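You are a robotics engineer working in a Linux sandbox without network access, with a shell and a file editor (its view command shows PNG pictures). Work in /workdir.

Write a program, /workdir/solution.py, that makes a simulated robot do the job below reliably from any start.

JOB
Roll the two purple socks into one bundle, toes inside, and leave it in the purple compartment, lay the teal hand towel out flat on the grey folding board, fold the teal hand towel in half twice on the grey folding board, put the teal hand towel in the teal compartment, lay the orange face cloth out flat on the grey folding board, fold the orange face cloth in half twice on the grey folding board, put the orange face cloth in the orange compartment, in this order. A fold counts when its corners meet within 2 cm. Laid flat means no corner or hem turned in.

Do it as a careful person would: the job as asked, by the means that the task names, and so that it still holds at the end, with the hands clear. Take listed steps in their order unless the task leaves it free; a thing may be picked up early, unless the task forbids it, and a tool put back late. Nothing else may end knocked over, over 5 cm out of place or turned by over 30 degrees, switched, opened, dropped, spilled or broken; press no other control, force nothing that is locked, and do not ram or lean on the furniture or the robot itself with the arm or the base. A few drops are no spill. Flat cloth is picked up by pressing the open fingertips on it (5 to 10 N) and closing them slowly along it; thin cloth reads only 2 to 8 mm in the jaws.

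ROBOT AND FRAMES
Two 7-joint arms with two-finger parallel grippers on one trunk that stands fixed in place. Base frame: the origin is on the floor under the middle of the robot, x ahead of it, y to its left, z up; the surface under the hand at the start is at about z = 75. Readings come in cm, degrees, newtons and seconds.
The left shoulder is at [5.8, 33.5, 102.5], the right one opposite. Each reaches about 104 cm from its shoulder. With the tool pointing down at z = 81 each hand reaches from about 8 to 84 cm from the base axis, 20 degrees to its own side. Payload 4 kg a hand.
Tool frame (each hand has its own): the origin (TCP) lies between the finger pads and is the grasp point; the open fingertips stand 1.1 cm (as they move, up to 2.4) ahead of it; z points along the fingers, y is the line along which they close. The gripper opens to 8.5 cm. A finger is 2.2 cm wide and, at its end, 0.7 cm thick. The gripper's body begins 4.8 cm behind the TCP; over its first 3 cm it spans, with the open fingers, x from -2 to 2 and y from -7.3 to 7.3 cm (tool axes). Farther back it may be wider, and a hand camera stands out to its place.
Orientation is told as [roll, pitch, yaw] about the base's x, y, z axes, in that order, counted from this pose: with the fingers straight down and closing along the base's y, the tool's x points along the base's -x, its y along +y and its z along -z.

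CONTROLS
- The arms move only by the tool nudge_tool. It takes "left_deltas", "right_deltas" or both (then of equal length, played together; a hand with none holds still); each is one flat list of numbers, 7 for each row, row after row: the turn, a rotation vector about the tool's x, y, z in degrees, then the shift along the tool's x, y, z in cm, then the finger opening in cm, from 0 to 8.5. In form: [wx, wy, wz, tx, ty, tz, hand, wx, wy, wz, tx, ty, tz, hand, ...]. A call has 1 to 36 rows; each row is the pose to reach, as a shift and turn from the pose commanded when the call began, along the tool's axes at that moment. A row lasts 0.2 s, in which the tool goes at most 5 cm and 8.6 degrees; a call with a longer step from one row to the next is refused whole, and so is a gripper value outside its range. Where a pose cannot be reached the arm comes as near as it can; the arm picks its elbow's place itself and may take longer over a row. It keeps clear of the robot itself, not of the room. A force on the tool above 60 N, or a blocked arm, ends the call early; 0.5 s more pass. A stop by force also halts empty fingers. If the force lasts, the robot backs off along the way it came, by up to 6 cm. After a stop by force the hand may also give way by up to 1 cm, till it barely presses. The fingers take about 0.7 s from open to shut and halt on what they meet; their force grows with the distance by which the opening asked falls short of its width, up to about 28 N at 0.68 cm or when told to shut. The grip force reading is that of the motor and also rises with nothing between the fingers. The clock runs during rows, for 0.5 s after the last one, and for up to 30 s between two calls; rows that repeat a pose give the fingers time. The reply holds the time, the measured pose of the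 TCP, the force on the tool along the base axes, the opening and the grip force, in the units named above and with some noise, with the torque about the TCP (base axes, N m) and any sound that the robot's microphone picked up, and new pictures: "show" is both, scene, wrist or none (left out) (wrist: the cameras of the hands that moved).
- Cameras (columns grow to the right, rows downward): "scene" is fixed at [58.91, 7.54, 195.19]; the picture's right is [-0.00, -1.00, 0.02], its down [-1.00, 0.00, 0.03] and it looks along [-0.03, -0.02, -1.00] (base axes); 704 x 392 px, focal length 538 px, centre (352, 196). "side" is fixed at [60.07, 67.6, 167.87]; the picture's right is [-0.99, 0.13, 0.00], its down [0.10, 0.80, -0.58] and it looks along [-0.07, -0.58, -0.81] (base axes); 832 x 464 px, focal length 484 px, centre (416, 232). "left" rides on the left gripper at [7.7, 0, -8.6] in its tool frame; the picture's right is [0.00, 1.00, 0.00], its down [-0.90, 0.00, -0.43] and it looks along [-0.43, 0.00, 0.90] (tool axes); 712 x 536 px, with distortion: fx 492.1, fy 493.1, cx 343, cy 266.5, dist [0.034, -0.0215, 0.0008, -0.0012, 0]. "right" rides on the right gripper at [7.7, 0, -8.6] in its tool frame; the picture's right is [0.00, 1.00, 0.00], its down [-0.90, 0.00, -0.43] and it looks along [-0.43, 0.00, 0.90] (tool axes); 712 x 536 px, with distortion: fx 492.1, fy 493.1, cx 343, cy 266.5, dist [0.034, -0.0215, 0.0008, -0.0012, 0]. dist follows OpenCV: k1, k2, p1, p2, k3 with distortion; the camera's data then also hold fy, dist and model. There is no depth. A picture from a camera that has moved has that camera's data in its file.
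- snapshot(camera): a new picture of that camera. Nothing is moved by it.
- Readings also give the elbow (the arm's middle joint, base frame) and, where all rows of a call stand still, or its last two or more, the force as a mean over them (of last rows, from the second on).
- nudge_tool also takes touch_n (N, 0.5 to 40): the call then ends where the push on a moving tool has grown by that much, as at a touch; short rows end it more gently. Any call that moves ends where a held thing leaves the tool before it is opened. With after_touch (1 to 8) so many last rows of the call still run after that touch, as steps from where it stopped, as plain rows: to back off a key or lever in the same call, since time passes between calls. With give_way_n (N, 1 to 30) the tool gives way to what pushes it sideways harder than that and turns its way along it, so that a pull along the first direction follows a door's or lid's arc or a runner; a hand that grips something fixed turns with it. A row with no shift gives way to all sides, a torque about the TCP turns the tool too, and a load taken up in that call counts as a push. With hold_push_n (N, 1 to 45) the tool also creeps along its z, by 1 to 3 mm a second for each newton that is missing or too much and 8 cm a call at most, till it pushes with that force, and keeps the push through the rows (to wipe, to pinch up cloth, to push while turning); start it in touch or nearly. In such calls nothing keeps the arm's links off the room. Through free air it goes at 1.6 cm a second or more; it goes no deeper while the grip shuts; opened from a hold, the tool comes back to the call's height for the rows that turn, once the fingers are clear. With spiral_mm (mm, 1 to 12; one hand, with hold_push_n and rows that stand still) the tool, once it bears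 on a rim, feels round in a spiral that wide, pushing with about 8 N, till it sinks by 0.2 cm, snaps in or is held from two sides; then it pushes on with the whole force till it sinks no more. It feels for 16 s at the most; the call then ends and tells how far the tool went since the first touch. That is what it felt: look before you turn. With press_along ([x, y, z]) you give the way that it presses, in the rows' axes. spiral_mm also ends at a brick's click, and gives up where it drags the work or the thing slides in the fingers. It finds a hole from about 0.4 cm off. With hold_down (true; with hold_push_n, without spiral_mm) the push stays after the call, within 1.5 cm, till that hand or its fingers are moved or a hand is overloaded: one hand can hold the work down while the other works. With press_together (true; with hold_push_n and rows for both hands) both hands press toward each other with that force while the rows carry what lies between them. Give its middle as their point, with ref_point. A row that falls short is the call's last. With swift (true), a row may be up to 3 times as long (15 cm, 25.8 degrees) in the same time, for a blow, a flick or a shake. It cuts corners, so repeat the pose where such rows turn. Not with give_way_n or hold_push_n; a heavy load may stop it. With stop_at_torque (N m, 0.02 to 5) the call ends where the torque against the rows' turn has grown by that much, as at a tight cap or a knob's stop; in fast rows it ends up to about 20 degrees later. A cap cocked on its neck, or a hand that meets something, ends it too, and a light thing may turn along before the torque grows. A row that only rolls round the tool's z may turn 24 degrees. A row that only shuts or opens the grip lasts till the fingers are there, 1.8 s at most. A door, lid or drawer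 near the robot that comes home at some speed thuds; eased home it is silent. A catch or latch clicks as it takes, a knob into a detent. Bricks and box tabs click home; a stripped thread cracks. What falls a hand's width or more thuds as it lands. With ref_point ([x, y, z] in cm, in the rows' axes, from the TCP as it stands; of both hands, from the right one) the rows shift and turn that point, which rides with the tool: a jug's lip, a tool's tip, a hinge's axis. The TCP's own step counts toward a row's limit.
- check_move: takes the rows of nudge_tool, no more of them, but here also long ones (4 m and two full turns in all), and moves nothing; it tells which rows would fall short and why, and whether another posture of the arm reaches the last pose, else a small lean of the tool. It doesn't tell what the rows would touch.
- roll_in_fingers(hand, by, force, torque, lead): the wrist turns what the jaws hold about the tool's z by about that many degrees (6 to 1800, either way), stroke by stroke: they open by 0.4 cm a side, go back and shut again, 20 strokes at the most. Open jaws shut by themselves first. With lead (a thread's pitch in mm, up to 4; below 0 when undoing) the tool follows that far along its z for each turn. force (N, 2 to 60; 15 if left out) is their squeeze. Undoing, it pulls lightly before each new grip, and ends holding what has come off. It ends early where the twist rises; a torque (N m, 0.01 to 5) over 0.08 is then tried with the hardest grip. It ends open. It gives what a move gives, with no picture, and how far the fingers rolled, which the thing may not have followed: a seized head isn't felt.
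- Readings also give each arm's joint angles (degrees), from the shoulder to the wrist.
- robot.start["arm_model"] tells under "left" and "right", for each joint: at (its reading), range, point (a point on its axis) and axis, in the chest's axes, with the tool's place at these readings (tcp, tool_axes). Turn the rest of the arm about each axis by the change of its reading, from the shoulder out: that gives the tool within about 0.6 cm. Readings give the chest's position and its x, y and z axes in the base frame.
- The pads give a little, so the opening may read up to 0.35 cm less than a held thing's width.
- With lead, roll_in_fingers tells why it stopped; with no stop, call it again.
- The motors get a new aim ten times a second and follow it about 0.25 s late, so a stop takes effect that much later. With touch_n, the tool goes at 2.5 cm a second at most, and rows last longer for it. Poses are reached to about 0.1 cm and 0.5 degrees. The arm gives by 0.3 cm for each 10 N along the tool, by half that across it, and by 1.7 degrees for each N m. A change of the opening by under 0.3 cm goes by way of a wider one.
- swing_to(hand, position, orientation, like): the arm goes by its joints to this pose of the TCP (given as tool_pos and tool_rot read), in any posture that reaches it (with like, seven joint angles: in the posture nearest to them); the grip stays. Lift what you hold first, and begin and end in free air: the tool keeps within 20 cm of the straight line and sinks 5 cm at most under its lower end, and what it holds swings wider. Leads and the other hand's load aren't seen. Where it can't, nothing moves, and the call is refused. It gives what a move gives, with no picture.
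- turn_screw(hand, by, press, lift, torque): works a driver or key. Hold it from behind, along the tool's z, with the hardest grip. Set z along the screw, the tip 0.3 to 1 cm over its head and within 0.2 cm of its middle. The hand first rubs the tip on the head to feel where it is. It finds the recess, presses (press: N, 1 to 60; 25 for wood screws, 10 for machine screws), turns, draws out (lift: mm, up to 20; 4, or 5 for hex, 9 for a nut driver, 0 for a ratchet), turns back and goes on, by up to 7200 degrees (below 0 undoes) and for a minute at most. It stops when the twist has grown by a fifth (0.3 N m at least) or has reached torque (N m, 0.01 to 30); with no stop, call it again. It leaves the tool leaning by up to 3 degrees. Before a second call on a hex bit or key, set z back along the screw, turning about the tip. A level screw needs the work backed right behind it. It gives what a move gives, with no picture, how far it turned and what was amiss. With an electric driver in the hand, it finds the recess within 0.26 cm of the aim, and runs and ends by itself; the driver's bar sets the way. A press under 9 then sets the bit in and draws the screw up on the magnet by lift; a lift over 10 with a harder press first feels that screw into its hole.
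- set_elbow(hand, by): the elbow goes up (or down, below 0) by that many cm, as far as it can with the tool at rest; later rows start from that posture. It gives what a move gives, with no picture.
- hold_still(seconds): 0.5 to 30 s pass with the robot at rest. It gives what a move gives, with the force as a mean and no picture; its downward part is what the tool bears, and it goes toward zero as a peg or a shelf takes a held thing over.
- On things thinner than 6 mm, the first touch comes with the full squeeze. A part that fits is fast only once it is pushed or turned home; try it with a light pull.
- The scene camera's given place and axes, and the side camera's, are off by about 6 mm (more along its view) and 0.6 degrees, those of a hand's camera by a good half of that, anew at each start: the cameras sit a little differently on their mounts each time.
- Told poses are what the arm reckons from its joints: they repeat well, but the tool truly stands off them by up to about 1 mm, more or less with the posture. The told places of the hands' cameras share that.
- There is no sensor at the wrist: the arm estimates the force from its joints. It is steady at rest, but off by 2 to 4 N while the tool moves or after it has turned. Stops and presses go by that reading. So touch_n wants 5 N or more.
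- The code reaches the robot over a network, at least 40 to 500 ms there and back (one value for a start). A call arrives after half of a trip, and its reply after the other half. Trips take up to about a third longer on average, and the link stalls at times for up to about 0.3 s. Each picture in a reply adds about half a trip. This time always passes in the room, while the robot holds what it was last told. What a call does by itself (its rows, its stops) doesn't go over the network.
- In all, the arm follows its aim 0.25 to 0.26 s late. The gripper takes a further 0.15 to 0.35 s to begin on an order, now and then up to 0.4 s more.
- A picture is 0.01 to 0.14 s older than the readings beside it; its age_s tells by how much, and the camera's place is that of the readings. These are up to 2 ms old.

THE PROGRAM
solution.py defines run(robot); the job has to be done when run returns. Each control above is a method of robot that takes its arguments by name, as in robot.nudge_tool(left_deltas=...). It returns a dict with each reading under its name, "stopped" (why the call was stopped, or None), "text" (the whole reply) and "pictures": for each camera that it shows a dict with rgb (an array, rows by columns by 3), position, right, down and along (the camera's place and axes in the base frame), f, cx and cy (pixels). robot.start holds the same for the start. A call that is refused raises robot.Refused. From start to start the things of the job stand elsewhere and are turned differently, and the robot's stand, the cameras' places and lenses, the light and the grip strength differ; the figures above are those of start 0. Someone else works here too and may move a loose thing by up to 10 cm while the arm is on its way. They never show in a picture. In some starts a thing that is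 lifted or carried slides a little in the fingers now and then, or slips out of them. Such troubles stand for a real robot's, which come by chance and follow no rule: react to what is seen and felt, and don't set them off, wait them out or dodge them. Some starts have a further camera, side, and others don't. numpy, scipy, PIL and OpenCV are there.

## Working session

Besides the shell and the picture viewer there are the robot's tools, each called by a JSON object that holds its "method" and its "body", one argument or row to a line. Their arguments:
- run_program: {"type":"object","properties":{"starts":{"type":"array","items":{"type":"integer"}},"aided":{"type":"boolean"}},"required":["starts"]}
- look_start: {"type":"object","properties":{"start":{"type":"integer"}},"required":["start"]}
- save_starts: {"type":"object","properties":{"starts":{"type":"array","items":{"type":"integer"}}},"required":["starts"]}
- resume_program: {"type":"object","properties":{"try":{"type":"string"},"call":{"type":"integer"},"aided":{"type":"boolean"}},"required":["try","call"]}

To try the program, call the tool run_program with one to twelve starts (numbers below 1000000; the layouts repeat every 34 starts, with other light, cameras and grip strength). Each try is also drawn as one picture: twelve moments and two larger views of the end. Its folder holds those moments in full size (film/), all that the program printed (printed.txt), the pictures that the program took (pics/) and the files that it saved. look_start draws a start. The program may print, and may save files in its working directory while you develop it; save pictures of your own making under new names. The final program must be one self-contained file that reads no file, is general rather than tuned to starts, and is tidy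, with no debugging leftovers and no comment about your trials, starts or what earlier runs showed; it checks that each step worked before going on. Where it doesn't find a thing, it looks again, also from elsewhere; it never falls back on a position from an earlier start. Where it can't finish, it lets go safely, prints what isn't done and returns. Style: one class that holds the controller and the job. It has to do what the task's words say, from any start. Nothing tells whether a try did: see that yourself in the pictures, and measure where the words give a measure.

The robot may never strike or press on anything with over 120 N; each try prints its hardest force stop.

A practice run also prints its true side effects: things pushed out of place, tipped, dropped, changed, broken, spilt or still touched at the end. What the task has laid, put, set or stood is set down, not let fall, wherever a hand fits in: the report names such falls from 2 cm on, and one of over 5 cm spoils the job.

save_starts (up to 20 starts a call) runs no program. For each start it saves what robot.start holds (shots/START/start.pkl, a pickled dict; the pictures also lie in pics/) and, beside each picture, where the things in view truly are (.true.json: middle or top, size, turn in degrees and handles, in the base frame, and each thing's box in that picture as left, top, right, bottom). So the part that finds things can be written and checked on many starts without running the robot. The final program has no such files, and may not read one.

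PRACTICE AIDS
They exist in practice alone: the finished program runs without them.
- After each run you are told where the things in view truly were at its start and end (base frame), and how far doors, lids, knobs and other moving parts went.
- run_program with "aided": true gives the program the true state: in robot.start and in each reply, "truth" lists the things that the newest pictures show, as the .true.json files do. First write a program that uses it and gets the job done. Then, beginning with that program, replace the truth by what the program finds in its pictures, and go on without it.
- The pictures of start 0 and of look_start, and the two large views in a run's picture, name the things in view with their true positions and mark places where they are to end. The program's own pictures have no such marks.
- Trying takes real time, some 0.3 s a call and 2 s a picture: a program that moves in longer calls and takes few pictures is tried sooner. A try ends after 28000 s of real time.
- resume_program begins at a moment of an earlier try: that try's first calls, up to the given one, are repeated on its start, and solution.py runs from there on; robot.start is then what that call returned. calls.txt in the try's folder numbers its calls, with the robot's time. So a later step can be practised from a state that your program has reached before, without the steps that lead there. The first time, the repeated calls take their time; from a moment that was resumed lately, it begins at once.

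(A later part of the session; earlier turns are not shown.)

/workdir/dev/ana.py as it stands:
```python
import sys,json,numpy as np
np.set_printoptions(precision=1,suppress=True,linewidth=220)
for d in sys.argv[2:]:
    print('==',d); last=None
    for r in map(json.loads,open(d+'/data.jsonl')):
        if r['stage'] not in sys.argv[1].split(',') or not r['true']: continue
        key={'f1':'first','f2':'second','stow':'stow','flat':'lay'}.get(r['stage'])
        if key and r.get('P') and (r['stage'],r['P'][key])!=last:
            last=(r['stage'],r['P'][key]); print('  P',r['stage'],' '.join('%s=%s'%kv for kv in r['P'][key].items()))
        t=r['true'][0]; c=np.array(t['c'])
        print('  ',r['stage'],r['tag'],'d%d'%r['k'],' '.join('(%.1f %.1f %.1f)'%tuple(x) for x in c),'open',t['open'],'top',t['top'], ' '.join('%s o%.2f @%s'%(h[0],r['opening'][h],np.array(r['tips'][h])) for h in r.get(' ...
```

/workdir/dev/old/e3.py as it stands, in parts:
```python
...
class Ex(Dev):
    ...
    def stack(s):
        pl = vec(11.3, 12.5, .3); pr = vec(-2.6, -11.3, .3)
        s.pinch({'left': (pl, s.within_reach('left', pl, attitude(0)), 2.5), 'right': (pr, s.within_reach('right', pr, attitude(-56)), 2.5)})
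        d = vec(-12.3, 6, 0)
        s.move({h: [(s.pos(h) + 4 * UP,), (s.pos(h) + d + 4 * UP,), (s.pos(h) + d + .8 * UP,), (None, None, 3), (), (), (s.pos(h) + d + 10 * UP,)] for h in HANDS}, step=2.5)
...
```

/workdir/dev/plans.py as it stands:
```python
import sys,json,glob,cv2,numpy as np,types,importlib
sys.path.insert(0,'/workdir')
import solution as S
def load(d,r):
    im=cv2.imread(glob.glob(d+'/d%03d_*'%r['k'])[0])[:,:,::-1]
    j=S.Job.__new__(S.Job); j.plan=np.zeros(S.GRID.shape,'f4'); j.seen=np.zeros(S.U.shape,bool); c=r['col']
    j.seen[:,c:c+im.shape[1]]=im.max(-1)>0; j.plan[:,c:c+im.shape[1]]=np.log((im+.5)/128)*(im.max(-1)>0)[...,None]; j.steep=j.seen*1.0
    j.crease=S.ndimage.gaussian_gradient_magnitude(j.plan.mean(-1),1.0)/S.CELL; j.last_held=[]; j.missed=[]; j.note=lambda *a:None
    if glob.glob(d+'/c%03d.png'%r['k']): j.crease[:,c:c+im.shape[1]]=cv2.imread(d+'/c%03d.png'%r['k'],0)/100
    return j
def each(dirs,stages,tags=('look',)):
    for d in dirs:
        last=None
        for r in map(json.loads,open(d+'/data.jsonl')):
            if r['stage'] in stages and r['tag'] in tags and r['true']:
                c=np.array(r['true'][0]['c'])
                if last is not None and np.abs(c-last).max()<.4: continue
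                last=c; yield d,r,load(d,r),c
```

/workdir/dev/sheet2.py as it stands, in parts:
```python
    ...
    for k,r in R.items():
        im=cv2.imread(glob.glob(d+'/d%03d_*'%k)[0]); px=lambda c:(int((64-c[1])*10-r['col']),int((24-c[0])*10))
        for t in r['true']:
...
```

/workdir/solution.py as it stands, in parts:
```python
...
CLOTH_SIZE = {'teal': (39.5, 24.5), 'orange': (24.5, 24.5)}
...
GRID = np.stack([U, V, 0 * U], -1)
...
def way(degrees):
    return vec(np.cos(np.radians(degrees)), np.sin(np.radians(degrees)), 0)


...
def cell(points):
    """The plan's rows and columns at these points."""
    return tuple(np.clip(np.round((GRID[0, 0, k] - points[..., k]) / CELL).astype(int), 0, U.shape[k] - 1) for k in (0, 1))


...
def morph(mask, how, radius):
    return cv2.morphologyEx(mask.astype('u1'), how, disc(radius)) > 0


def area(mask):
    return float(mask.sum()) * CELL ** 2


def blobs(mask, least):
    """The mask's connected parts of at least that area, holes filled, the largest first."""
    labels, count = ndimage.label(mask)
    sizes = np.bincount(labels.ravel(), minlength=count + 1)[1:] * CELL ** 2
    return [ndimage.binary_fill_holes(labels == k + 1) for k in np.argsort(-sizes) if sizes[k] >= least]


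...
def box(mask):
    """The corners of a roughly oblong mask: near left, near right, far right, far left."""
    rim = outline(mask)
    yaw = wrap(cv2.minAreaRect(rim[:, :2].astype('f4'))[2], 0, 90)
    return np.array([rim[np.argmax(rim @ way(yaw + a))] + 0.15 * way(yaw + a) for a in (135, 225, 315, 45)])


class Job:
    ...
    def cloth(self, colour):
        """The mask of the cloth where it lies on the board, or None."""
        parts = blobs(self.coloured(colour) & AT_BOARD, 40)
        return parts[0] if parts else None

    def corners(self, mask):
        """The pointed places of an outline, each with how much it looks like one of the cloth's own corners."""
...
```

View /workdir/pics/m.jpg

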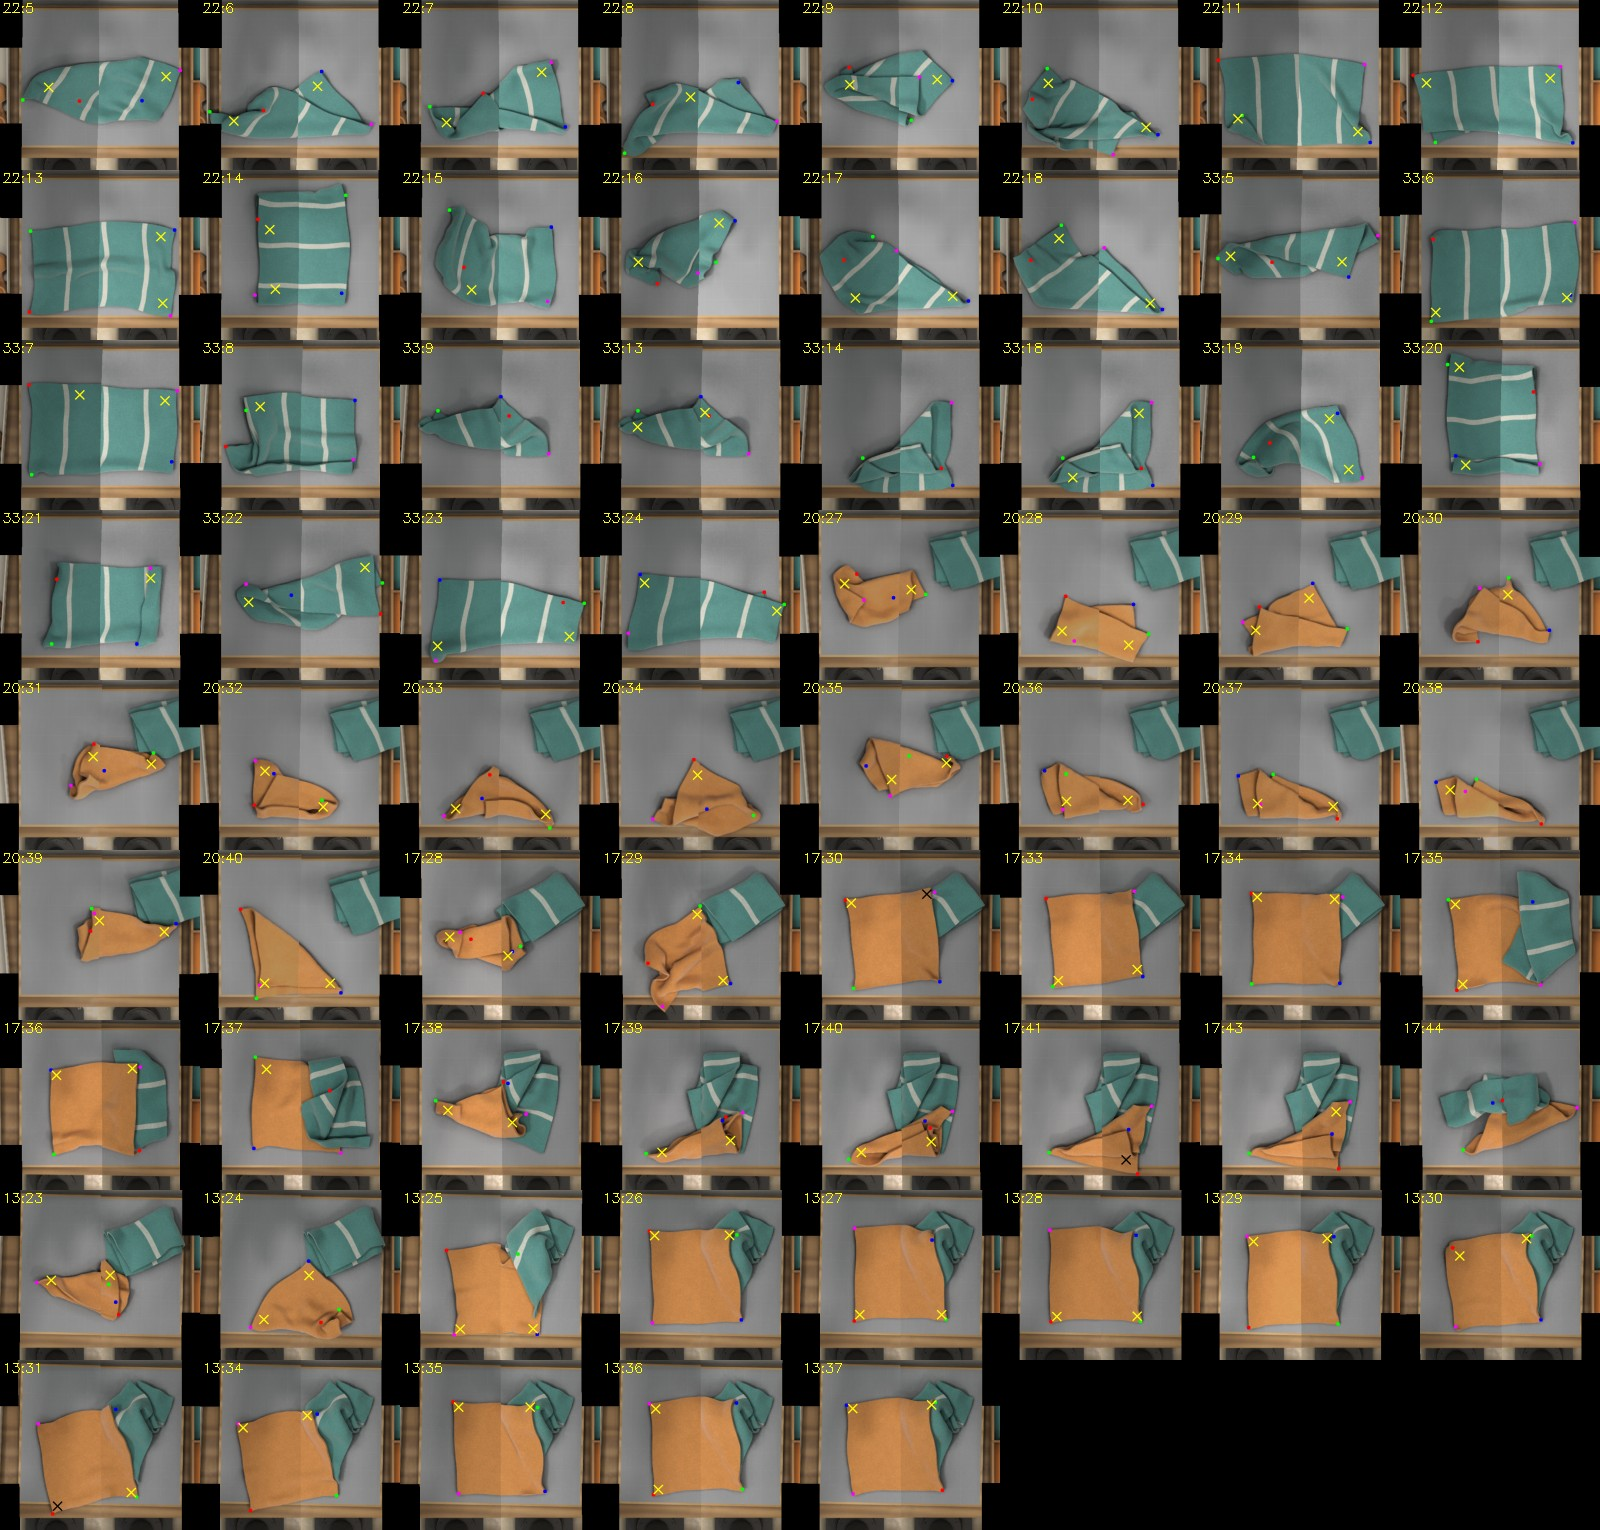

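```bash
cd /workdir/dev; cat > t_choice.py <<'E'
from plans import *
from solution import *
import collections,re
def kind(c,a,b,colour,tol=3.0):
    da,db=[np.linalg.norm(c[:,:2]-np.array(p)[:2],axis=1) for p in (a,b)]
    if (da.min()<tol)+(db.min()<tol)<2: return 'one' if min(da.min(),db.min())<tol else 'none'
    i,j=da.argmin(),db.argmin()
    if i==j: return 'same'
    if (i-j)%2==0: return 'diag'
    return 'long' if colour=='orange' or {i,j} in ({0,3},{1,2}) else 'short'
if __name__=='__main__':
  T=collections.defaultdict(list)
  for d in sorted(glob.glob('/workdir/runs/%s_start*'%sys.argv[1])):
    R=[r for r in map(json.loads,open(d+'/data.jsonl')) if r['stage']=='flat' and r['true']]; out=[]
    looks=[i for i,r in enumerate(R) if r['tag']=='look']
    for i,n in zip(looks,looks[1:]):
        r=R[i]
        if R[n]['what']!=r['what']: out.append('||'); continue
        job=load(d,r); m=job.cloth(r['what']); c=np.array(r['true'][0]['c']); A=np.prod(CLOTH_SIZE[r['what']])
        if m is None: continue
        m2=load(d,R[n]).cloth(r['what']); a2=area(m2)/A if m2 is not None else 0
        p=[x for x in R[i:n] if x['tag']=='pair']
        K=job.corners(m); av={kind(c,a['place'],b['place'],r['what'],2.0) for a in K for b in K}
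        k=kind(c,*p[0]['pair'],r['what']) if p else '-'
        out.append('%s%d:%.2f %s%s'%(r['what'][0],r['k'],area(m)/A,k,'*' if 'long' in av else ''))
    print(d[-2:],' | '.join(out))
E
python t_choice.py 008; python ana.py stow ../runs/008_start13 ../runs/008_start17 ../runs/008_start20 ../runs/008_start25; grep -A14 -n "TRUE pinched" ../runs/008_start20/log.txt | tail -18 | cut -c1-220
```

```text
12 o5:0.33 one | o6:0.37 one | o7:0.47 one | o8:0.70 one | o9:0.58 one | o10:0.42 one | o11:0.60 one | || | t29:0.49 none | t30:0.55 one | t31:0.56 one | t34:0.55 one | t35:0.57 one | t37:0.58 one | t39:0.58 one | t40:0.31 one | t41:0.34 one | t42:0.34 one | t43:0.34 one | t44:0.48 one | t45:0.49 one
13 t5:0.58 one | t6:0.58 one | t7:0.96 one | || | o23:0.34 one | o24:0.58 one | o25:0.77 one | o26:0.95 one | o27:0.95 one | o28:0.96 one | o29:0.96 one | o30:0.92 one | o31:0.92 one | o34:0.91 one | o35:0.93 one | o36:0.95 one
14 o5:0.32 - | o6:0.47 one | o7:0.64 one | o8:0.46 one | o9:0.77 one | || | t27:0.58 one | t28:0.70 one | t29:0.46 one | t30:0.55 one | t31:0.38 one | t32:0.40 one | t35:0.40 one | t36:0.58 one | t37:0.58 one | t38:0.33 one | t39:0.45 one | t40:0.51 one | t41:0.55 one
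15 t5:0.38 none | t6:0.63 one | t7:0.82 one | || | o25:0.36 none | o26:0.72 one | o27:0.47 one | o28:0.48 one | o30:0.48 one | o31:0.29 one | o32:0.30 one | o33:0.63 one | o34:0.90 one
17 t5:0.47 one | t6:0.72 one | t9:0.73 one | t10:0.75 one | t11:0.97 one | || | o28:0.35 none | o29:0.64 one | o30:0.93 one | o33:0.94 one | o34:0.95 one | o35:0.66 one | o36:0.88 one | o37:0.60 one | o38:0.31 one | o39:0.28 one | o40:0.33 one | o41:0.39 one | o43:0.40 one
18 o5:0.41 one | o6:0.55 one | o7:0.95 one | || | t24:0.40 one | t25:0.39 one | t26:0.38 one | t27:0.43 one | t28:0.35 one | t29:0.49 one | t30:0.31 one | t31:0.41 one | t32:0.50 one | t33:0.51 one | t34:0.69 one | t35:0.74 one | t36:0.73 one
19 t5:0.35 one | t6:0.34 one | t7:0.52 one | t8:0.88 one | || | o24:0.34 one | o25:0.54 one | o26:0.48 one | o29:0.45 one | o30:0.52 one | o31:0.37 one | o32:0.55 one | o33:0.91 one
20 t5:0.34 none | t6:0.57 one | t7:0.96 one | t8:0.96 one | t9:0.89 one | || | o27:0.44 one | o28:0.46 none | o29:0.52 one | o30:0.44 one | o31:0.37 one | o32:0.40 one | o33:0.38 one | o34:0.52 one | o35:0.42 one | o36:0.42 one | o37:0.40 one | o38:0.33 one | o39:0.38 one
22 t5:0.55 one | t6:0.44 one | t7:0.44 one | t8:0.47 one | t9:0.42 one | t10:0.46 one | t11:0.88 one | t12:0.73 one | t13:0.89 one | t14:0.76 one | t15:0.64 none | t16:0.34 one | t17:0.53 one
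25 t5:0.56 one | t6:0.61 one | t7:0.95 one | || | o25:0.29 none | o26:0.54 one | o27:0.69 one | o28:0.98 - | o38:0.08 - | o39:0.11 - | o40:0.44 one | o43:0.45 one | o44:0.35 one | o45:0.39 one | o46:0.86 one | o47:0.90 one | o48:0.93 one | o49:0.91 one | o50:0.91 one | o51:0.90 one | o52:0.52 one
28 o5:0.34 one | o6:0.39 one | o7:0.80 one | || | t24:0.42 one | t25:0.65 one | t26:0.69 one
33 t5:0.42 one | t6:0.93 one | t7:0.95 one | t8:0.64 one | t9:0.32 one | t13:0.32 one | t14:0.38 one | t18:0.39 one | t19:0.31 one | t20:0.74 none | t21:0.64 one | t22:0.48 none | t23:0.66 one
== ../runs/008_start13
  P stow depth=4.2 drift=0.5 height=1.0 lift=4.2 lean=22 short=1.2
   stow pinched d17 (-14.5 20.1 0.6) (-13.9 20.0 1.1) (-14.8 20.1 1.6) (-14.6 18.3 2.2) open 0.25 top 4.6 r o1.33 @[-8.3  5.   1.4]
   stow hanging d18 (-2.7 -1.9 0.6) (-1.7 -6.1 1.1) (-2.3 -6.7 1.6) (-1.4 -8.2 2.1) open 0.26 top 6.2 r o1.17 @[  9.2 -17.8   3.8]
   stow put d19 (-2.4 -2.3 0.6) (-1.5 -6.6 1.1) (-2.1 -7.1 1.6) (-1.1 -8.7 2.1) open 0.26 top 6.2 r o1.17 @[  9.2 -18.4   3.9]
   stow at d20 (-2.4 -2.3 0.6) (-1.5 -6.6 1.1) (-2.1 -7.1 1.6) (-1.1 -8.7 2.2) open 0.27 top 4.5 
  P stow depth=3.0 drift=0 height=1.0 lift=6.5 lean=10 short=1.2
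   stow moved d47 (-15.2 13.1 1.9) (-14.5 14.4 1.3) (-14.3 12.9 0.9) (-15.2 12.9 0.3) open 0.27 top 4.1 
== ../runs/008_start17
  P stow depth=3.0 drift=0 height=1.0 lift=4.2 lean=22 short=1.2
   stow pinched d22 (-14.9 19.6 0.4) (-14.5 19.4 1.1) (-14.6 18.9 1.9) (-15.7 16.5 1.8) open 0.26 top 4.18 r o0.65 @[-8.6  2.2  1.2]
   stow hanging d23 (-6.9 -3.4 0.4) (-6.5 -3.4 1.2) (-4.9 -5.0 2.0) (-4.3 -8.3 2.1) open 0.27 top 6.38 r o0.49 @[  8.9 -16.5   3.6]
   stow put d24 (-6.1 -4.3 0.4) (-5.6 -4.3 1.2) (-4.2 -5.9 2.0) (-3.8 -9.2 2.1) open 0.27 top 6.38 r o0.49 @[  9.1 -17.8   3.7]
   stow at d25 (-6.1 -4.3 0.4) (-5.6 -4.3 1.2) (-4.2 -5.9 2.0) (-3.8 -9.2 2.1) open 0.28 top 4.08 
== ../runs/008_start20
  P stow depth=4.2 drift=0.5 height=1.0 lift=4.2 lean=10 short=1.2
   stow pinched d21 (-15.0 19.5 0.5) (-14.1 19.9 0.7) (-16.4 17.4 0.5) (-13.4 20.5 1.7) open 0.26 top 3.97 r o1.68 @[-8.8  4.2  1. ]
   stow hanging d22 (-0.0 -7.9 0.7) (0.8 -7.1 0.7) (-0.8 -10.6 0.5) (1.2 -6.6 1.7) open 0.25 top 7.07 r o1.48 @[ 10.3 -20.1   3.9]
   stow put d23 (0.4 -8.7 0.7) (1.2 -7.9 0.7) (-0.4 -11.3 0.5) (1.6 -7.4 1.6) open 0.25 top 7.17 r o1.48 @[ 10.3 -21.    4. ]
   stow at d24 (0.7 -11.1 0.3) (1.9 -9.3 0.9) (-0.3 -14.2 0.4) (1.8 -10.0 1.4) open 0.29 top 4.87 
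== ../runs/008_start25
  P stow depth=4.2 drift=0 height=1.0 lift=4.2 lean=10 short=1.2
   stow pinched d19 (-15.0 19.8 0.3) (-13.2 20.5 1.1) (-14.4 19.8 1.3) (-15.7 17.2 1.3) open 0.25 top 4.78 r o1.79 @[-7.4  3.5  0.9]
   stow hanging d20 (-4.1 -5.6 0.3) (-2.0 -6.3 1.1) (-2.8 -7.5 1.1) (-3.4 -10.4 1.3) open 0.25 top 6.38 r o1.47 @[  9.3 -19.    3.6]
   stow put d21 (-3.7 -6.2 0.3) (-1.6 -7.0 1.1) (-2.5 -8.1 1.1) (-3.1 -11.0 1.3) open 0.25 top 6.38 r o1.47 @[  9.4 -19.9   3.6]
   stow at d22 (-3.6 -6.3 0.3) (-1.5 -7.1 1.1) (-2.5 -8.2 1.2) (-3.0 -11.2 1.3) open 0.28 top 4.78 
155-[292.7 1089 #94]  . nudge  3 l [-11.8  14.9   9.7] F [-1  2 -1] o0.00 j 6,44,-25,81,20,59,98
156-[295.0 1094 #95]  . nudge swift,show 7 l [-12.6  21.5  20.9] F [ 0  0 -1] o8.52 j -19,34,-30,84,-9,63,88 7 r [-9.8 -5.2 20.8] F [-1  0  0] o8.52 j 7,37,-12,74,-18,62,80
--
164:[305.9 1138 #99] TRUE pinched d21 [[-15.0, 19.5, 0.5], [-14.1, 19.9, 0.7], [-16.4, 17.4, 0.5], [-13.4, 20.5, 1.7]] open 0.26 top 4.0
165-[311.9 1183 #100]  . nudge show 23 r [ 10.1 -20.6   6.2] F [-4  2  3] o1.48 j -7,85,-103,29,90,91,175
166-[311.9 1183 #100] NOTE hanging
167-[311.9 1183 #100] TRUE hanging d22 [[-0.0, -7.9, 0.7], [0.8, -7.1, 0.7], [-0.8, -10.6, 0.5], [1.2, -6.6, 1.7]] open 0.25 top 7.1
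168-[313.3 1193 #101]  . nudge show 20 r [ 10.1 -21.5   6.3] F [-6  2  3] o1.48 j -8,85,-103,30,89,91,175
169-[313.3 1193 #101]    ! right hand out of reach, approached as far as the arm can: row 1 (row 1: joint 7 at its end (1 is at the shoulder); short by 0.9 cm and 0.0 degrees)
170-[313.3 1193 #101] NOTE put
171-[313.3 1193 #101] TRUE put d23 [[0.4, -8.7, 0.7], [1.2, -7.9, 0.7], [-0.4, -11.3, 0.5], [1.6, -7.4, 1.6]] open 0.25 top 7.2
172-[315.9 1207 #102]  . nudge  7 r [ 10.  -21.1   9.2] F [-6  1  3] o2.88 j -6,83,-105,27,91,94,176
173-[315.9 1207 #102]    ! right hand out of reach, approached as far as the arm can: row 7 (row 7: joint 7 at its end (1 is at the shoulder); short by 3.1 cm and 0.0 degrees)
174-[319.2 1221 #103]  . nudge swift,show 11 l [-12.   36.2  27. ] F [1 0 1] o8.52 j -33,34,-29,71,-9,81,99 11 r [  3.8 -39.9  20.8] F [-2  0 -1] o8.52 j -31,75,-105,33,69,101,81
175-[324.9 1228 #104]  . swing hand,position,orientation,like 0 r [  4.1 -39.8  20.8] F [-1  2 -2] o8.52 j -22,58,-14,32,-13,91,105
176-[326.1 1232 #105]  . nudge show 2 l [-12.   36.3  27. ] F [0 0 0] o8.52 j -33,34,-29,71,-9,81,99 2 r [  3.9 -39.9  20.9] F [ 0  0 -1] o8.52 j -22,58,-14,32,-13,91,105
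177-[326.1 1232 #105] TRUE at d24 [[0.7, -11.1, 0.3], [1.9, -9.3, 0.9], [-0.3, -14.2, 0.4], [1.8, -10.0, 1.4]] open 0.29 top 4.9
178-[326.1 1232 #105] STOWERR [-1.2 -1.8 -0.1 -0.7 -2.2 -4.9] spread 5.38 at [ 1.9 -9.3  0.9]
```

```bash
cd /workdir/dev; sed -i 's/if (da.min()<tol)+(db.min()<tol)<2/if max(da.min(),db.min())>tol/' t_choice.py; python t_choice.py 008; cat > ana2.py <<'E'
import sys,json,glob,numpy as np
np.set_printoptions(precision=1,suppress=True,linewidth=220)
for d in sorted(glob.glob('../runs/%s_start*'%sys.argv[1])):
    R=[r for r in map(json.loads,open(d+'/data.jsonl')) if r['true']]
    for i,r in enumerate(R):
        if r['stage']==sys.argv[2] and r['tag']=='pinched':
            S=[np.array(x['true'][0]['c']) for x in (R[i-1],r,R[i+1],R[i+2])]
            f=[x for x in R[:i] if x['stage']=='flat'][-1]; c=np.array(f['true'][0]['c'])
            o=[np.argmax(c[:,:2]@w) for w in ((-1,1),(-1,-1),(1,-1),(1,1))]
            P=r['P'][{'f1':'first','f2':'second'}[r['stage']]]
            print(d[-2:],r['what'][0],' '.join('%s=%s'%kv for kv in P.items() if kv[0] not in('short','aside')),'o',[round(x,2) for x in r['opening'].values() if x<3],[round(x,2) for x in R[i+1]['opening'].values() if x<3])
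            S=[s[o] for s in S]
            if r['stage']=='f2':
                h=min(r['opening'],key=r['opening'].get); T=[np.array(x['tips'][h]) for x in (r,R[i+1])]
                print('    before in-out',(S[0][2]-S[0][1])[:2],'pinched in',S[1][2]-T[0]*[1,1,0],'out',S[1][1]-T[0]*[1,1,0],'put in',S[2][2]-T[1]*[1,1,0],'out',S[2][1]-T[1]*[1,1,0],'end in',(S[3][2]-T[1])[:2],'out',(S[3][1]-T[1])[:2], 'base moved',(S[3][0]-S[0][0])[:2])
            else:
                for h,a,b in (('left',3,0),('right',2,1)):
                    T=[np.array(x['tips'][h])*[1,1,0] for x in (r,R[i+1])]
                    print('    ',h[0],'pinched',S[1][a]-T[0],'put',S[2][a]-T[1],'end',S[3][a]-T[1],'base moved',(S[3][b]-S[0][b])[:2],'ERR',(S[3][a]-S[3][b])[:2])
E
python ana2.py 008 f2
```

```text
12 o5:0.33 one* | o6:0.37 diag* | o7:0.47 long* | o8:0.70 long* | o9:0.58 long* | o10:0.42 one | o11:0.60 long* | || | t29:0.49 none* | t30:0.55 long | t31:0.56 diag* | t34:0.55 one* | t35:0.57 long* | t37:0.58 long* | t39:0.58 one* | t40:0.31 long* | t41:0.34 long* | t42:0.34 long* | t43:0.34 long* | t44:0.48 one | t45:0.49 diag*
13 t5:0.58 diag | t6:0.58 long* | t7:0.96 long* | || | o23:0.34 one | o24:0.58 long* | o25:0.77 long* | o26:0.95 long* | o27:0.95 long* | o28:0.96 long* | o29:0.96 long* | o30:0.92 long* | o31:0.92 long* | o34:0.91 long* | o35:0.93 long* | o36:0.95 long*
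14 o5:0.32 -* | o6:0.47 long* | o7:0.64 long* | o8:0.46 long* | o9:0.77 long* | || | t27:0.58 one | t28:0.70 one* | t29:0.46 diag* | t30:0.55 one* | t31:0.38 one | t32:0.40 one | t35:0.40 long* | t36:0.58 diag* | t37:0.58 long* | t38:0.33 one* | t39:0.45 long* | t40:0.51 diag* | t41:0.55 long
15 t5:0.38 none | t6:0.63 long* | t7:0.82 long* | || | o25:0.36 none | o26:0.72 diag* | o27:0.47 long* | o28:0.48 long* | o30:0.48 long* | o31:0.29 long* | o32:0.30 one* | o33:0.63 long* | o34:0.90 long*
17 t5:0.47 long* | t6:0.72 short* | t9:0.73 long* | t10:0.75 long* | t11:0.97 long* | || | o28:0.35 none | o29:0.64 long* | o30:0.93 long* | o33:0.94 long* | o34:0.95 long* | o35:0.66 long* | o36:0.88 long* | o37:0.60 long* | o38:0.31 diag* | o39:0.28 one* | o40:0.33 one | o41:0.39 long* | o43:0.40 long*
18 o5:0.41 one* | o6:0.55 long* | o7:0.95 long* | || | t24:0.40 diag | t25:0.39 one* | t26:0.38 one* | t27:0.43 long* | t28:0.35 one | t29:0.49 one | t30:0.31 one | t31:0.41 one* | t32:0.50 one | t33:0.51 long | t34:0.69 long* | t35:0.74 long* | t36:0.73 one*
19 t5:0.35 one | t6:0.34 one* | t7:0.52 diag* | t8:0.88 long* | || | o24:0.34 one* | o25:0.54 long* | o26:0.48 one* | o29:0.45 one* | o30:0.52 long* | o31:0.37 one* | o32:0.55 long* | o33:0.91 long*
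20 t5:0.34 none | t6:0.57 long* | t7:0.96 long* | t8:0.96 long* | t9:0.89 long* | || | o27:0.44 one | o28:0.46 none* | o29:0.52 long* | o30:0.44 one* | o31:0.37 one* | o32:0.40 one | o33:0.38 diag | o34:0.52 long* | o35:0.42 one* | o36:0.42 long | o37:0.40 one* | o38:0.33 long* | o39:0.38 long*
22 t5:0.55 one | t6:0.44 one* | t7:0.44 one* | t8:0.47 one* | t9:0.42 one* | t10:0.46 long* | t11:0.88 one* | t12:0.73 long* | t13:0.89 short* | t14:0.76 one | t15:0.64 none* | t16:0.34 one* | t17:0.53 one*
25 t5:0.56 one | t6:0.61 long* | t7:0.95 long* | || | o25:0.29 none* | o26:0.54 one | o27:0.69 long* | o28:0.98 -* | o38:0.08 -* | o39:0.11 -* | o40:0.44 long* | o43:0.45 long* | o44:0.35 long* | o45:0.39 long* | o46:0.86 long* | o47:0.90 long* | o48:0.93 long* | o49:0.91 long* | o50:0.91 long* | o51:0.90 long* | o52:0.52 long*
28 o5:0.34 one* | o6:0.39 long* | o7:0.80 long* | || | t24:0.42 one* | t25:0.65 one* | t26:0.69 long*
33 t5:0.42 long* | t6:0.93 long* | t7:0.95 one* | t8:0.64 one | t9:0.32 one* | t13:0.32 long* | t14:0.38 long* | t18:0.39 diag* | t19:0.31 short | t20:0.74 none | t21:0.64 diag | t22:0.48 none* | t23:0.66 one*
12 o depth=4.3 cant=6 drift=0.4 height=2.0 lean=0 o [0.89] [0.84]
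    before in-out [-0.7  0.2] pinched in [-4.3 -2.3  2.4] out [-4.1 -1.5  0.5] put in [-4.4 -1.6  4. ] out [-3.9 -1.8  2.4] end in [-5.3  4.4] out [-5.2  2.3] base moved [0. 0.]
13 t depth=4.3 cant=12 drift=1 height=2.0 lean=0 o [0.9] [0.66]
    before in-out [-0.9  0.8] pinched in [-4.8 -1.8  3.1] out [-3.2 -2.5  0.3] put in [-4.2  1.   5.8] out [-3.3 -2.   3. ] end in [-5.2  4.3] out [-4.5  3.6] base moved [0. 0.]
13 o depth=4.3 cant=6 drift=1 height=2.0 lean=0 o [1.01] [0.97]
    before in-out [0.7 0.5] pinched in [-3.7  0.7  4.9] out [-4.8  0.4  3.7] put in [-3.9  1.   5.8] out [-5.   0.1  4.6] end in [-4.4  5.8] out [-5.2  4.5] base moved [0.  0.1]
14 o depth=4.3 cant=12 drift=1 height=1.5 lean=28 o [0.84] [0.72]
    before in-out [0.5 0.1] pinched in [-2.1  1.9  3. ] out [-4.  -2.6  1.1] put in [-2.4  2.4  1.8] out [-3.4 -1.   4.6] end in [-3.6  3.5] out [-5.4  1.8] base moved [0.1 0.1]
15 t depth=3.3 cant=6 drift=0.4 height=2.0 lean=28 o [0.84] [0.48]
    before in-out [0.4 0. ] pinched in [-3.2 -2.4  1.5] out [-4.7 -1.6  0.9] put in [-3.3 -0.9  4.1] out [-4.8  0.3  2.7] end in [-4.1  3.5] out [-5.3  0.5] base moved [-0.1  0. ]
15 o depth=2.6 cant=12 drift=1 height=1.5 lean=0 o [0.48] [0.48]
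    before in-out [0.3 0.2] pinched in [-4.3 -1.7  2. ] out [-4.  -1.3  1.2] put in [-4.1  1.5  3.6] out [-2.8 -1.   3.4] end in [-4.8  3.8] out [-4.2  2. ] base moved [0.  0.1]
17 t depth=4.3 cant=12 drift=0.4 height=1.5 lean=0 o [1.24] [1.15]
    before in-out [0.7 0.3] pinched in [-3.8 -2.   3.1] out [-4.7 -2.5  1.4] put in [-3.1 -1.7  4.9] out [-3.2 -2.5  4.6] end in [-4.8  4.5] out [-5.7  3.4] base moved [0.  0.1]
18 o depth=3.3 cant=6 drift=0.4 height=2.0 lean=0 o [0.92] [0.88]
    before in-out [1.1 0.1] pinched in [-3.3 -0.5  3.9] out [-4.1 -2.2  0.5] put in [-3.8  0.5  4.4] out [-2.3 -2.6  3.6] end in [-4.7  3.5] out [-5.6  1.7] base moved [0. 0.]
19 t depth=2.6 cant=6 drift=1 height=2.0 lean=28 o [0.43] [0.47]
    before in-out [ 0.2 -0.4] pinched in [-4.3 -1.4  3.5] out [-4.5 -1.9  0.5] put in [-5.2  1.3  2.5] out [-1.7 -2.8  3.5] end in [-5.6  1.6] out [-5.5  0.9] base moved [0.  0.1]
20 t depth=4.3 cant=12 drift=0.4 height=2.0 lean=28 o [0.6] [0.48]
    before in-out [1.1 0.3] pinched in [-3.  -1.7  2.5] out [-3.6 -1.6  2.4] put in [-2.7  0.1  4.5] out [-4.2  0.9  3.1] end in [-3.5  3.7] out [-4.9  0.3] base moved [-0.1 -0.1]
25 t depth=3.3 cant=12 drift=1 height=2.0 lean=0 o [0.64] [0.45]
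    before in-out [0.4 0.4] pinched in [-4.2 -1.7  2.3] out [-4.2 -1.9  0.3] put in [-4.3  1.1  4. ] out [-5.1  0.5  3. ] end in [-4.7  3.2] out [-6.2  1. ] base moved [0.  0.1]
25 o depth=2.6 cant=12 drift=0.4 height=2.0 lean=0 o [0.99] [0.83]
    before in-out [-0.4 -0.1] pinched in [-5.3 -1.   1.5] out [-5.  -0.9  0.7] put in [-4.5 -0.9  2.9] out [ -7.3 -11.3   0.6] end in [-5.2 -0.8] out [ -7.4 -11.1] base moved [0. 0.]
28 o depth=2.6 cant=6 drift=1 height=1.5 lean=0 o [0.56] [0.64]
    before in-out [1.7 0.2] pinched in [-3.3 -0.8  1.9] out [-4.7 -1.6  1.3] put in [-2.9  1.2  2.4] out [-4.9 -0.5  1.8] end in [-3.4  1.5] out [-4.9  0.1] base moved [-0.1  0.1]
28 t depth=3.3 cant=6 drift=1 height=1.5 lean=0 o [0.76] [0.81]
    before in-out [ 1.1 -0.1] pinched in [-3.6 -0.4  3.1] out [-3.7 -1.7  2.4] put in [-3.7  0.1  3.9] out [-3.4 -1.7  3.7] end in [-4.1  4.7] out [-5.7  3.1] base moved [0. 0.]
```

```bash
cd /workdir/dev; python ana2.py 008 f1
```

```text
12 o depth=2.5 cant=4 drift=1 height=1.2 o [0.72, 0.84] [0.53, 0.29]
     l pinched [-0.3  0.9  1.1] put [-0.2  0.8  1.9] end [-3.1  0.7  1.4] base moved [0.1 0.2] ERR [-0.9 -0.7]
     r pinched [ 0.4 -2.   0.1] put [ 0.5 -1.6  0.7] end [-2.7 -1.9  2. ] base moved [ 0.9 -0.6] ERR [-1.3  0.7]
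13 t depth=2.5 cant=4 drift=1 height=1.2 o [0.31, 0.9] [0.31, 0.27]
     l pinched [0.1 1.5 1.4] put [0.  1.5 1.8] end [-1.8  1.4  1.4] base moved [-0.3  0.1] ERR [ 0.6 -0.1]
     r pinched [-0.3 -0.8  1. ] put [-0.1 -0.9  1.9] end [-3.7 -0.2  1.1] base moved [-0.2  0. ] ERR [-0.9  0.8]
13 o depth=2.5 cant=4 drift=0.5 height=1.2 o [0.7, 0.39] [0.0, 0.31]
     l pinched [-0.2  1.1  0.7] put [-0.2  0.7  0.5] end [-1.   1.3  1.3] base moved [0.1 0.3] ERR [ 1.  -0.1]
     r pinched [ 0.1 -1.7  2.6] put [ 0.2 -1.6  2.6] end [-1.4 -1.5  3. ] base moved [ 0.4 -0.3] ERR [0.7 0.5]
14 o depth=2.1 cant=4 drift=1 height=1.2 o [0.68, 0.8] [0.24, 0.36]
     l pinched [0.2 1.6 0.1] put [0.1 1.3 1.1] end [-1.1  2.   1.9] base moved [-1.  -0.3] ERR [1.4 0.5]
     r pinched [-0.2 -1.3  1.2] put [-0.1 -1.3  1.8] end [-1.7 -1.2  1.4] base moved [-0.7 -0.1] ERR [0.5 0. ]
15 t depth=2.5 cant=4 drift=1 height=0.8 o [0.79, 0.41] [0.79, 0.41]
     l pinched [-0.1  1.4  1.4] put [0.  1.5 1.8] end [-1.9  1.7  1.1] base moved [-0.1  0. ] ERR [0.5 0.2]
     r pinched [-0.1 -1.2  1.9] put [-0.1 -1.3  2.2] end [-1.5 -1.3  1.6] base moved [-0.3  0.1] ERR [0.9 0.3]
15 o depth=2.5 cant=4 drift=0.5 height=1.2 o [0.24, 0.24] [0.24, 0.24]
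     l pinched [0.2 1.3 1.9] put [0.1 1.3 2.5] end [-1.3  1.9  0.9] base moved [ 0.  -0.1] ERR [1.  0.3]
     r pinched [-0.2 -1.2  0.3] put [-0.2 -1.3  1.1] end [-2.  -1.6  1.4] base moved [-0.2 -0.2] ERR [0.3 0.2]
17 t depth=2.1 cant=4 drift=0.5 height=0.8 o [0.32, 0.36] [0.32, 0.36]
     l pinched [0.1 1.3 1.5] put [0.  1.3 1.9] end [-1.5  1.3  1.2] base moved [-0.3 -0.1] ERR [ 0.9 -0.4]
     r pinched [ 0.  -1.6  0.5] put [-0.1 -1.6  0.9] end [-1.4 -1.2  1.4] base moved [-0.2 -0.1] ERR [0.7 0.4]
18 o depth=2.5 cant=4 drift=0.5 height=1.2 o [0.4, 0.84] [0.28, 0.6]
     l pinched [0.1 1.4 1.4] put [0.  1.5 2. ] end [-1.3  1.4  1.5] base moved [0. 0.] ERR [ 1.  -0.4]
     r pinched [-0.  -1.4  1. ] put [-0.1 -1.2  1.2] end [-1.5 -1.8  1.8] base moved [-0.1 -0.1] ERR [1.1 0.1]
19 t depth=2.5 cant=4 drift=0.5 height=0.8 o [0.29, 0.32] [0.25, 0.29]
     l pinched [0.2 1.2 2.5] put [0.1 1.1 3. ] end [-2.4  1.3  1.9] base moved [0.6 0.8] ERR [-0.2 -1.1]
     r pinched [ 0.1 -1.3  0.2] put [-0.1 -1.4  0.8] end [-1.7 -2.2  1.2] base moved [ 1.  -0.2] ERR [ 0.2 -0.4]
19 o depth=2.1 cant=4 drift=0.5 height=1.2 o [0.29, 0.43] [0.25, 0.0]
     l pinched [0.1 1.5 1.8] put [0.  1.5 2.6] end [-1.7  1.4  1.6] base moved [0.1 0. ] ERR [ 0.6 -0.1]
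     r pinched [-0.  -1.4  0.6] put [16.6  8.6  0.6] end [16.2  8.6  0.6] base moved [ 0.3 -0.1] ERR [18.3 10.2]
20 t depth=2.1 cant=4 drift=1 height=0.8 o [0.32, 0.44] [0.32, 0.32]
     l pinched [-0.1  1.4  1.3] put [-0.   1.4  2. ] end [-4.5  0.4  0.3] base moved [-0.1  0.2] ERR [-2.3 -1.3]
     r pinched [-0.  -1.1  1.3] put [ 0.  -0.9  1.8] end [-1.2 -1.2  1.8] base moved [-0.6  0.1] ERR [1.1 0.3]
25 t depth=2.1 cant=4 drift=1 height=1.2 o [0.32, 0.7] [0.29, 0.38]
     l pinched [0.1 1.5 1.6] put [-0.1  1.5  1.9] end [-1.   1.6  1.4] base moved [-0.2  0. ] ERR [ 1.3 -0. ]
     r pinched [ 0.1 -1.3  0.6] put [-0.2 -1.3  1.3] end [-0.4 -1.5  1.3] base moved [-0.1  0. ] ERR [ 1.8 -0.5]
25 o depth=2.5 cant=4 drift=1 height=1.2 o [0.51, 0.83] [0.19, 0.83]
     l pinched [0.1 1.2 1.4] put [-0.   1.1  2.4] end [-1.5  1.4  1.7] base moved [0. 0.] ERR [ 1.3 -0.3]
     r pinched [-0.4 -2.2  2.6] put [-0.4 -2.2  2. ] end [-3.6 -1.8  1.4] base moved [-0.3 -0.3] ERR [-0.4 -0.2]
28 o depth=2.1 cant=4 drift=0.5 height=0.8 o [0.39, 0.67] [0.17, 0.0]
     l pinched [-0.1  1.2  1.1] put [-0.1  1.1  1.4] end [-0.8  1.7  1.7] base moved [-0.1 -0.1] ERR [1.6 0.5]
     r pinched [ 0.1 -1.5  0.5] put [-0.2 -1.5  0.3] end [-0.4 -1.4  1. ] base moved [-0.3 -0.1] ERR [1.6 0.1]
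28 t depth=2.5 cant=4 drift=0.5 height=1.2 o [0.48, 0.28] [0.25, 0.28]
     l pinched [-0.   1.7  1.5] put [-0.1  1.7  2.1] end [-1.6  1.3  1.5] base moved [-0.1  0. ] ERR [ 1.2 -0.1]
     r pinched [-0.  -0.9  0.5] put [-0.1 -0.9  1.1] end [-0.9 -1.8  1.5] base moved [ 0.4 -0.3] ERR [ 1.3 -0.2]
```

```bash
cd /workdir/dev; cat > crop2.py <<'E'
import sys,json,cv2,numpy as np,glob
# crop2.py RUN STAGE HALF SCALE COLS [max]
run,stage,half,sc,cols=sys.argv[1],sys.argv[2],int(sys.argv[3]),float(sys.argv[4]),int(sys.argv[5]); ims=[]
for d in sorted(glob.glob('../runs/%s_start*'%run)):
  for r in map(json.loads,open(d+'/data.jsonl')):
    if r['stage']!=stage or 'col' not in r or not r['true'] or r['tag']=='moved': continue
    k=r['k']; im=cv2.imread(glob.glob(d+'/d%03d_*'%k)[0]); c=np.array(r['true'][0]['c'])
    P=np.stack([(64-c[:,1])*10-r['col'],(24-c[:,0])*10],1); m=np.median(P,0)+[half*.35,-half*.35]
    M=np.array([[sc,0,sc*(half-m[0])],[0,sc,sc*(half-m[1])]]); o=cv2.warpAffine(im,M,(int(2*half*sc),)*2,flags=cv2.INTER_CUBIC)
    o=np.clip(o*1.4,0,255).astype('u1')
    for i,j in enumerate(np.argsort(c[:,2])): cv2.circle(o,tuple((M@[*P[j],1]).astype(int).tolist()),3,[(0,0,255),(0,255,0),(255,0,0),(255,0,255)][i],-1)
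    cv2.putText(o,d.split('start')[-1]+':%d'%k,(2,14),0,.5,(0,255,255),1); ims.append(o)
ims=ims[:int(sys.argv[6])] if len(sys.argv)>6 else ims
while len(ims)%cols: ims.append(ims[0]*0)
cv2.imwrite('/workdir/pics/m.jpg',np.vstack([np.hstack(ims[i:i+cols]) for i in range(0,len(ims),cols)]),[1,92])
E
python crop2.py 008 f2 60 2.5 5
```

```text
(no output)
```

View /workdir/pics/m.jpg

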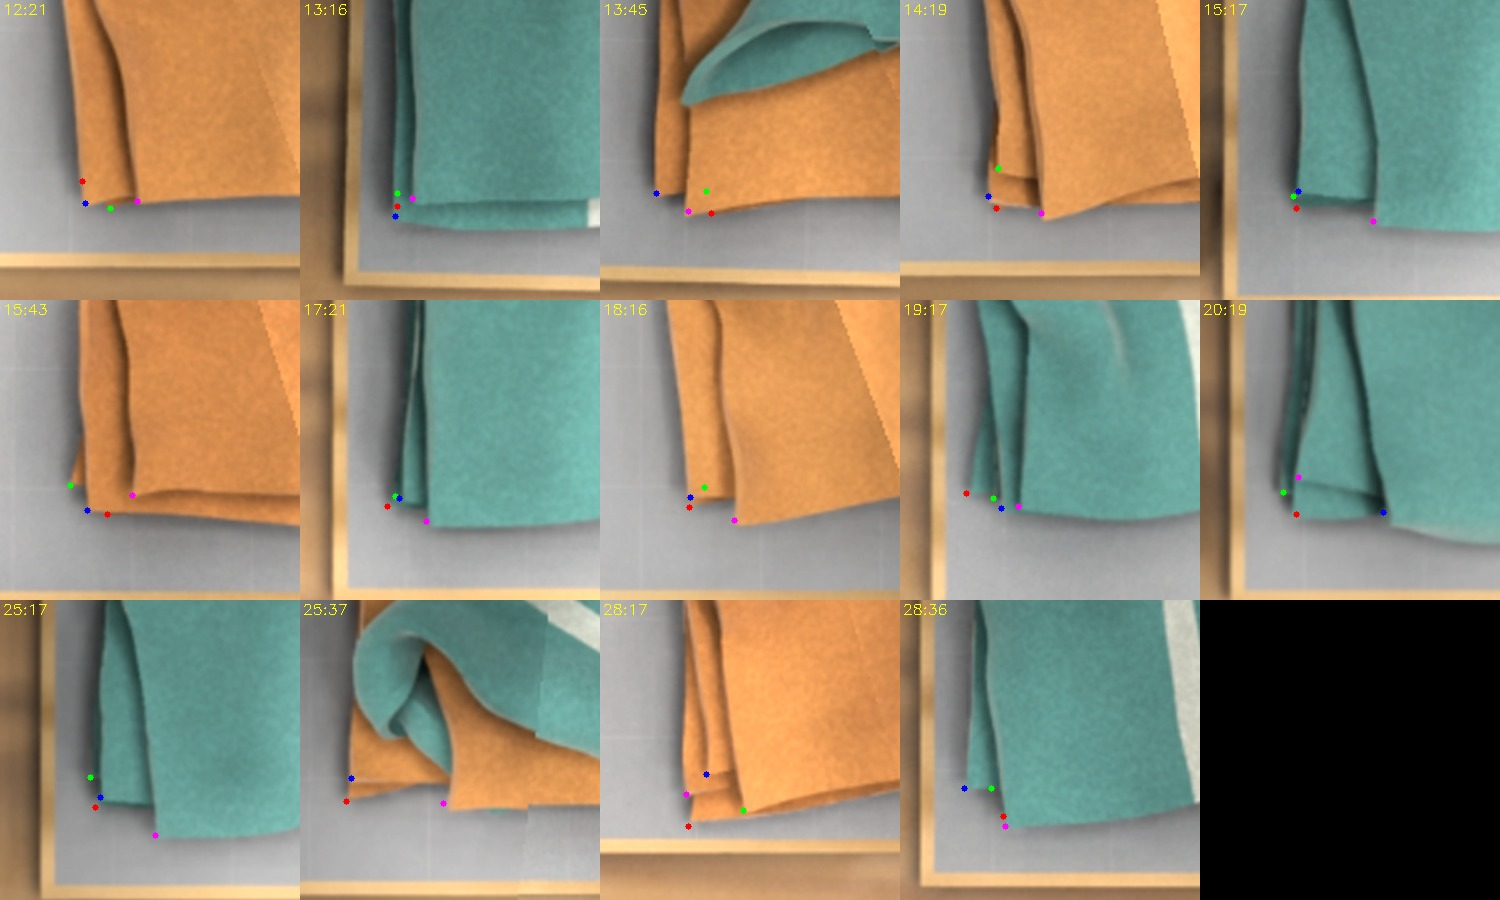

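```bash
cd /workdir/dev; cat > t_top.py <<'E'
from plans import *
from solution import *
def top_corner(job,mask,corner,outward,thr=.22,sig=1.0):
    near=np.linalg.norm(GRID-corner,axis=-1)<11
    light=job.plan.mean(-1)
    cr=ndimage.gaussian_filter(job.crease,sig)
    level=np.median(cr[mask&near])
    plain=mask&near&(cr<level+thr)
    core=blobs(morph(plain,cv2.MORPH_OPEN,1.3),5)
    if not core: return None,plain,level
    top=ndimage.binary_dilation(core[0],iterations=12,mask=plain)
    P=GRID[top]; return P[np.argmax(P@outward)]+.5*outward,top,level
for thr in (.08,.12,.16,.22):
  E=[];ims=[]
  for d,r,job,c in each(sorted(glob.glob('/workdir/runs/008_start*')),('f1','x1','f2','x2')):
    m=job.cloth(r['what']); K=box(m)
    f=[x for x in map(json.loads,open(d+'/data.jsonl')) if x['stage']=='flat' and x['k']<r['k'] and x['true']][-1]; c0=np.array(f['true'][0]['c'])
    c=c[[np.argmax(c0[:,:2]@w) for w in ((-1,1),(-1,-1),(1,-1),(1,1))]]
    for k,t,o in ([(0,3,135),(1,2,225)] if r['stage'][1]=='1' else [(0,1,135)]):
        if np.linalg.norm((c[t]-K[k])[:2])>5: continue
        T,top,level=top_corner(job,m,K[k],way(o),thr)
        if T is None: print('none',d[-2:],r['k']); continue
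        e=(T-c[t])[:2]*[1,1 if k==0 else -1]; E.append((int(r['stage'][1]),*e,level))
        if np.hypot(*e)>.7:
            im=np.clip(np.exp(job.plan)*170,0,255).astype('u1')[...,::-1].copy(); im[top&~morph(top,cv2.MORPH_ERODE,.1)]=(0,255,255)
            i,j=cell(c[t]); cv2.circle(im,(int(j),int(i)),2,(0,0,255),-1); i,j=cell(K[k]); im=cv2.resize(im[max(i-80,0):max(i-80,0)+100,j-(20 if k==0 else 80):j+(80 if k==0 else 20)],(250,250)); cv2.putText(im,'%s:%d'%(d[-2:],r['k']),(2,14),0,.5,(0,255,255),1); ims.append(im)
  E=np.array(E)
  for s in (1,2): e=E[E[:,0]==s,1:3]; print(thr,s,len(e),np.median(e,0).round(2),e.std(0).round(2),'bad',(np.hypot(*e.T)>.7).sum(),'level',np.percentile(E[:,3],[0,50,100]).round(2))
  if thr==.12:
    while len(ims)%6: ims.append(ims[0]*0)
    cv2.imwrite('/workdir/pics/m.jpg',np.vstack([np.hstack(ims[i:i+6]) for i in range(0,len(ims),6)]))
E
python t_top.py
```

```text
0.08 1 46 [0.07 0.04] [0.6  1.17] bad 9 level [0.06 0.09 0.15]
0.08 2 21 [-0.08  0.  ] [0.48 0.12] bad 2 level [0.06 0.09 0.15]
0.12 1 46 [-0.05  0.1 ] [0.32 0.89] bad 3 level [0.06 0.09 0.15]
0.12 2 21 [-0.17  0.05] [0.22 0.12] bad 0 level [0.06 0.09 0.15]
0.16 1 46 [-0.09  0.1 ] [0.33 0.82] bad 3 level [0.06 0.09 0.15]
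0.16 2 21 [-0.17  0.08] [0.18 0.12] bad 1 level [0.06 0.09 0.15]
0.22 1 46 [-0.09  0.13] [0.3  0.78] bad 3 level [0.06 0.09 0.15]
0.22 2 21 [-0.29  0.1 ] [0.17 0.12] bad 1 level [0.06 0.09 0.15]
```

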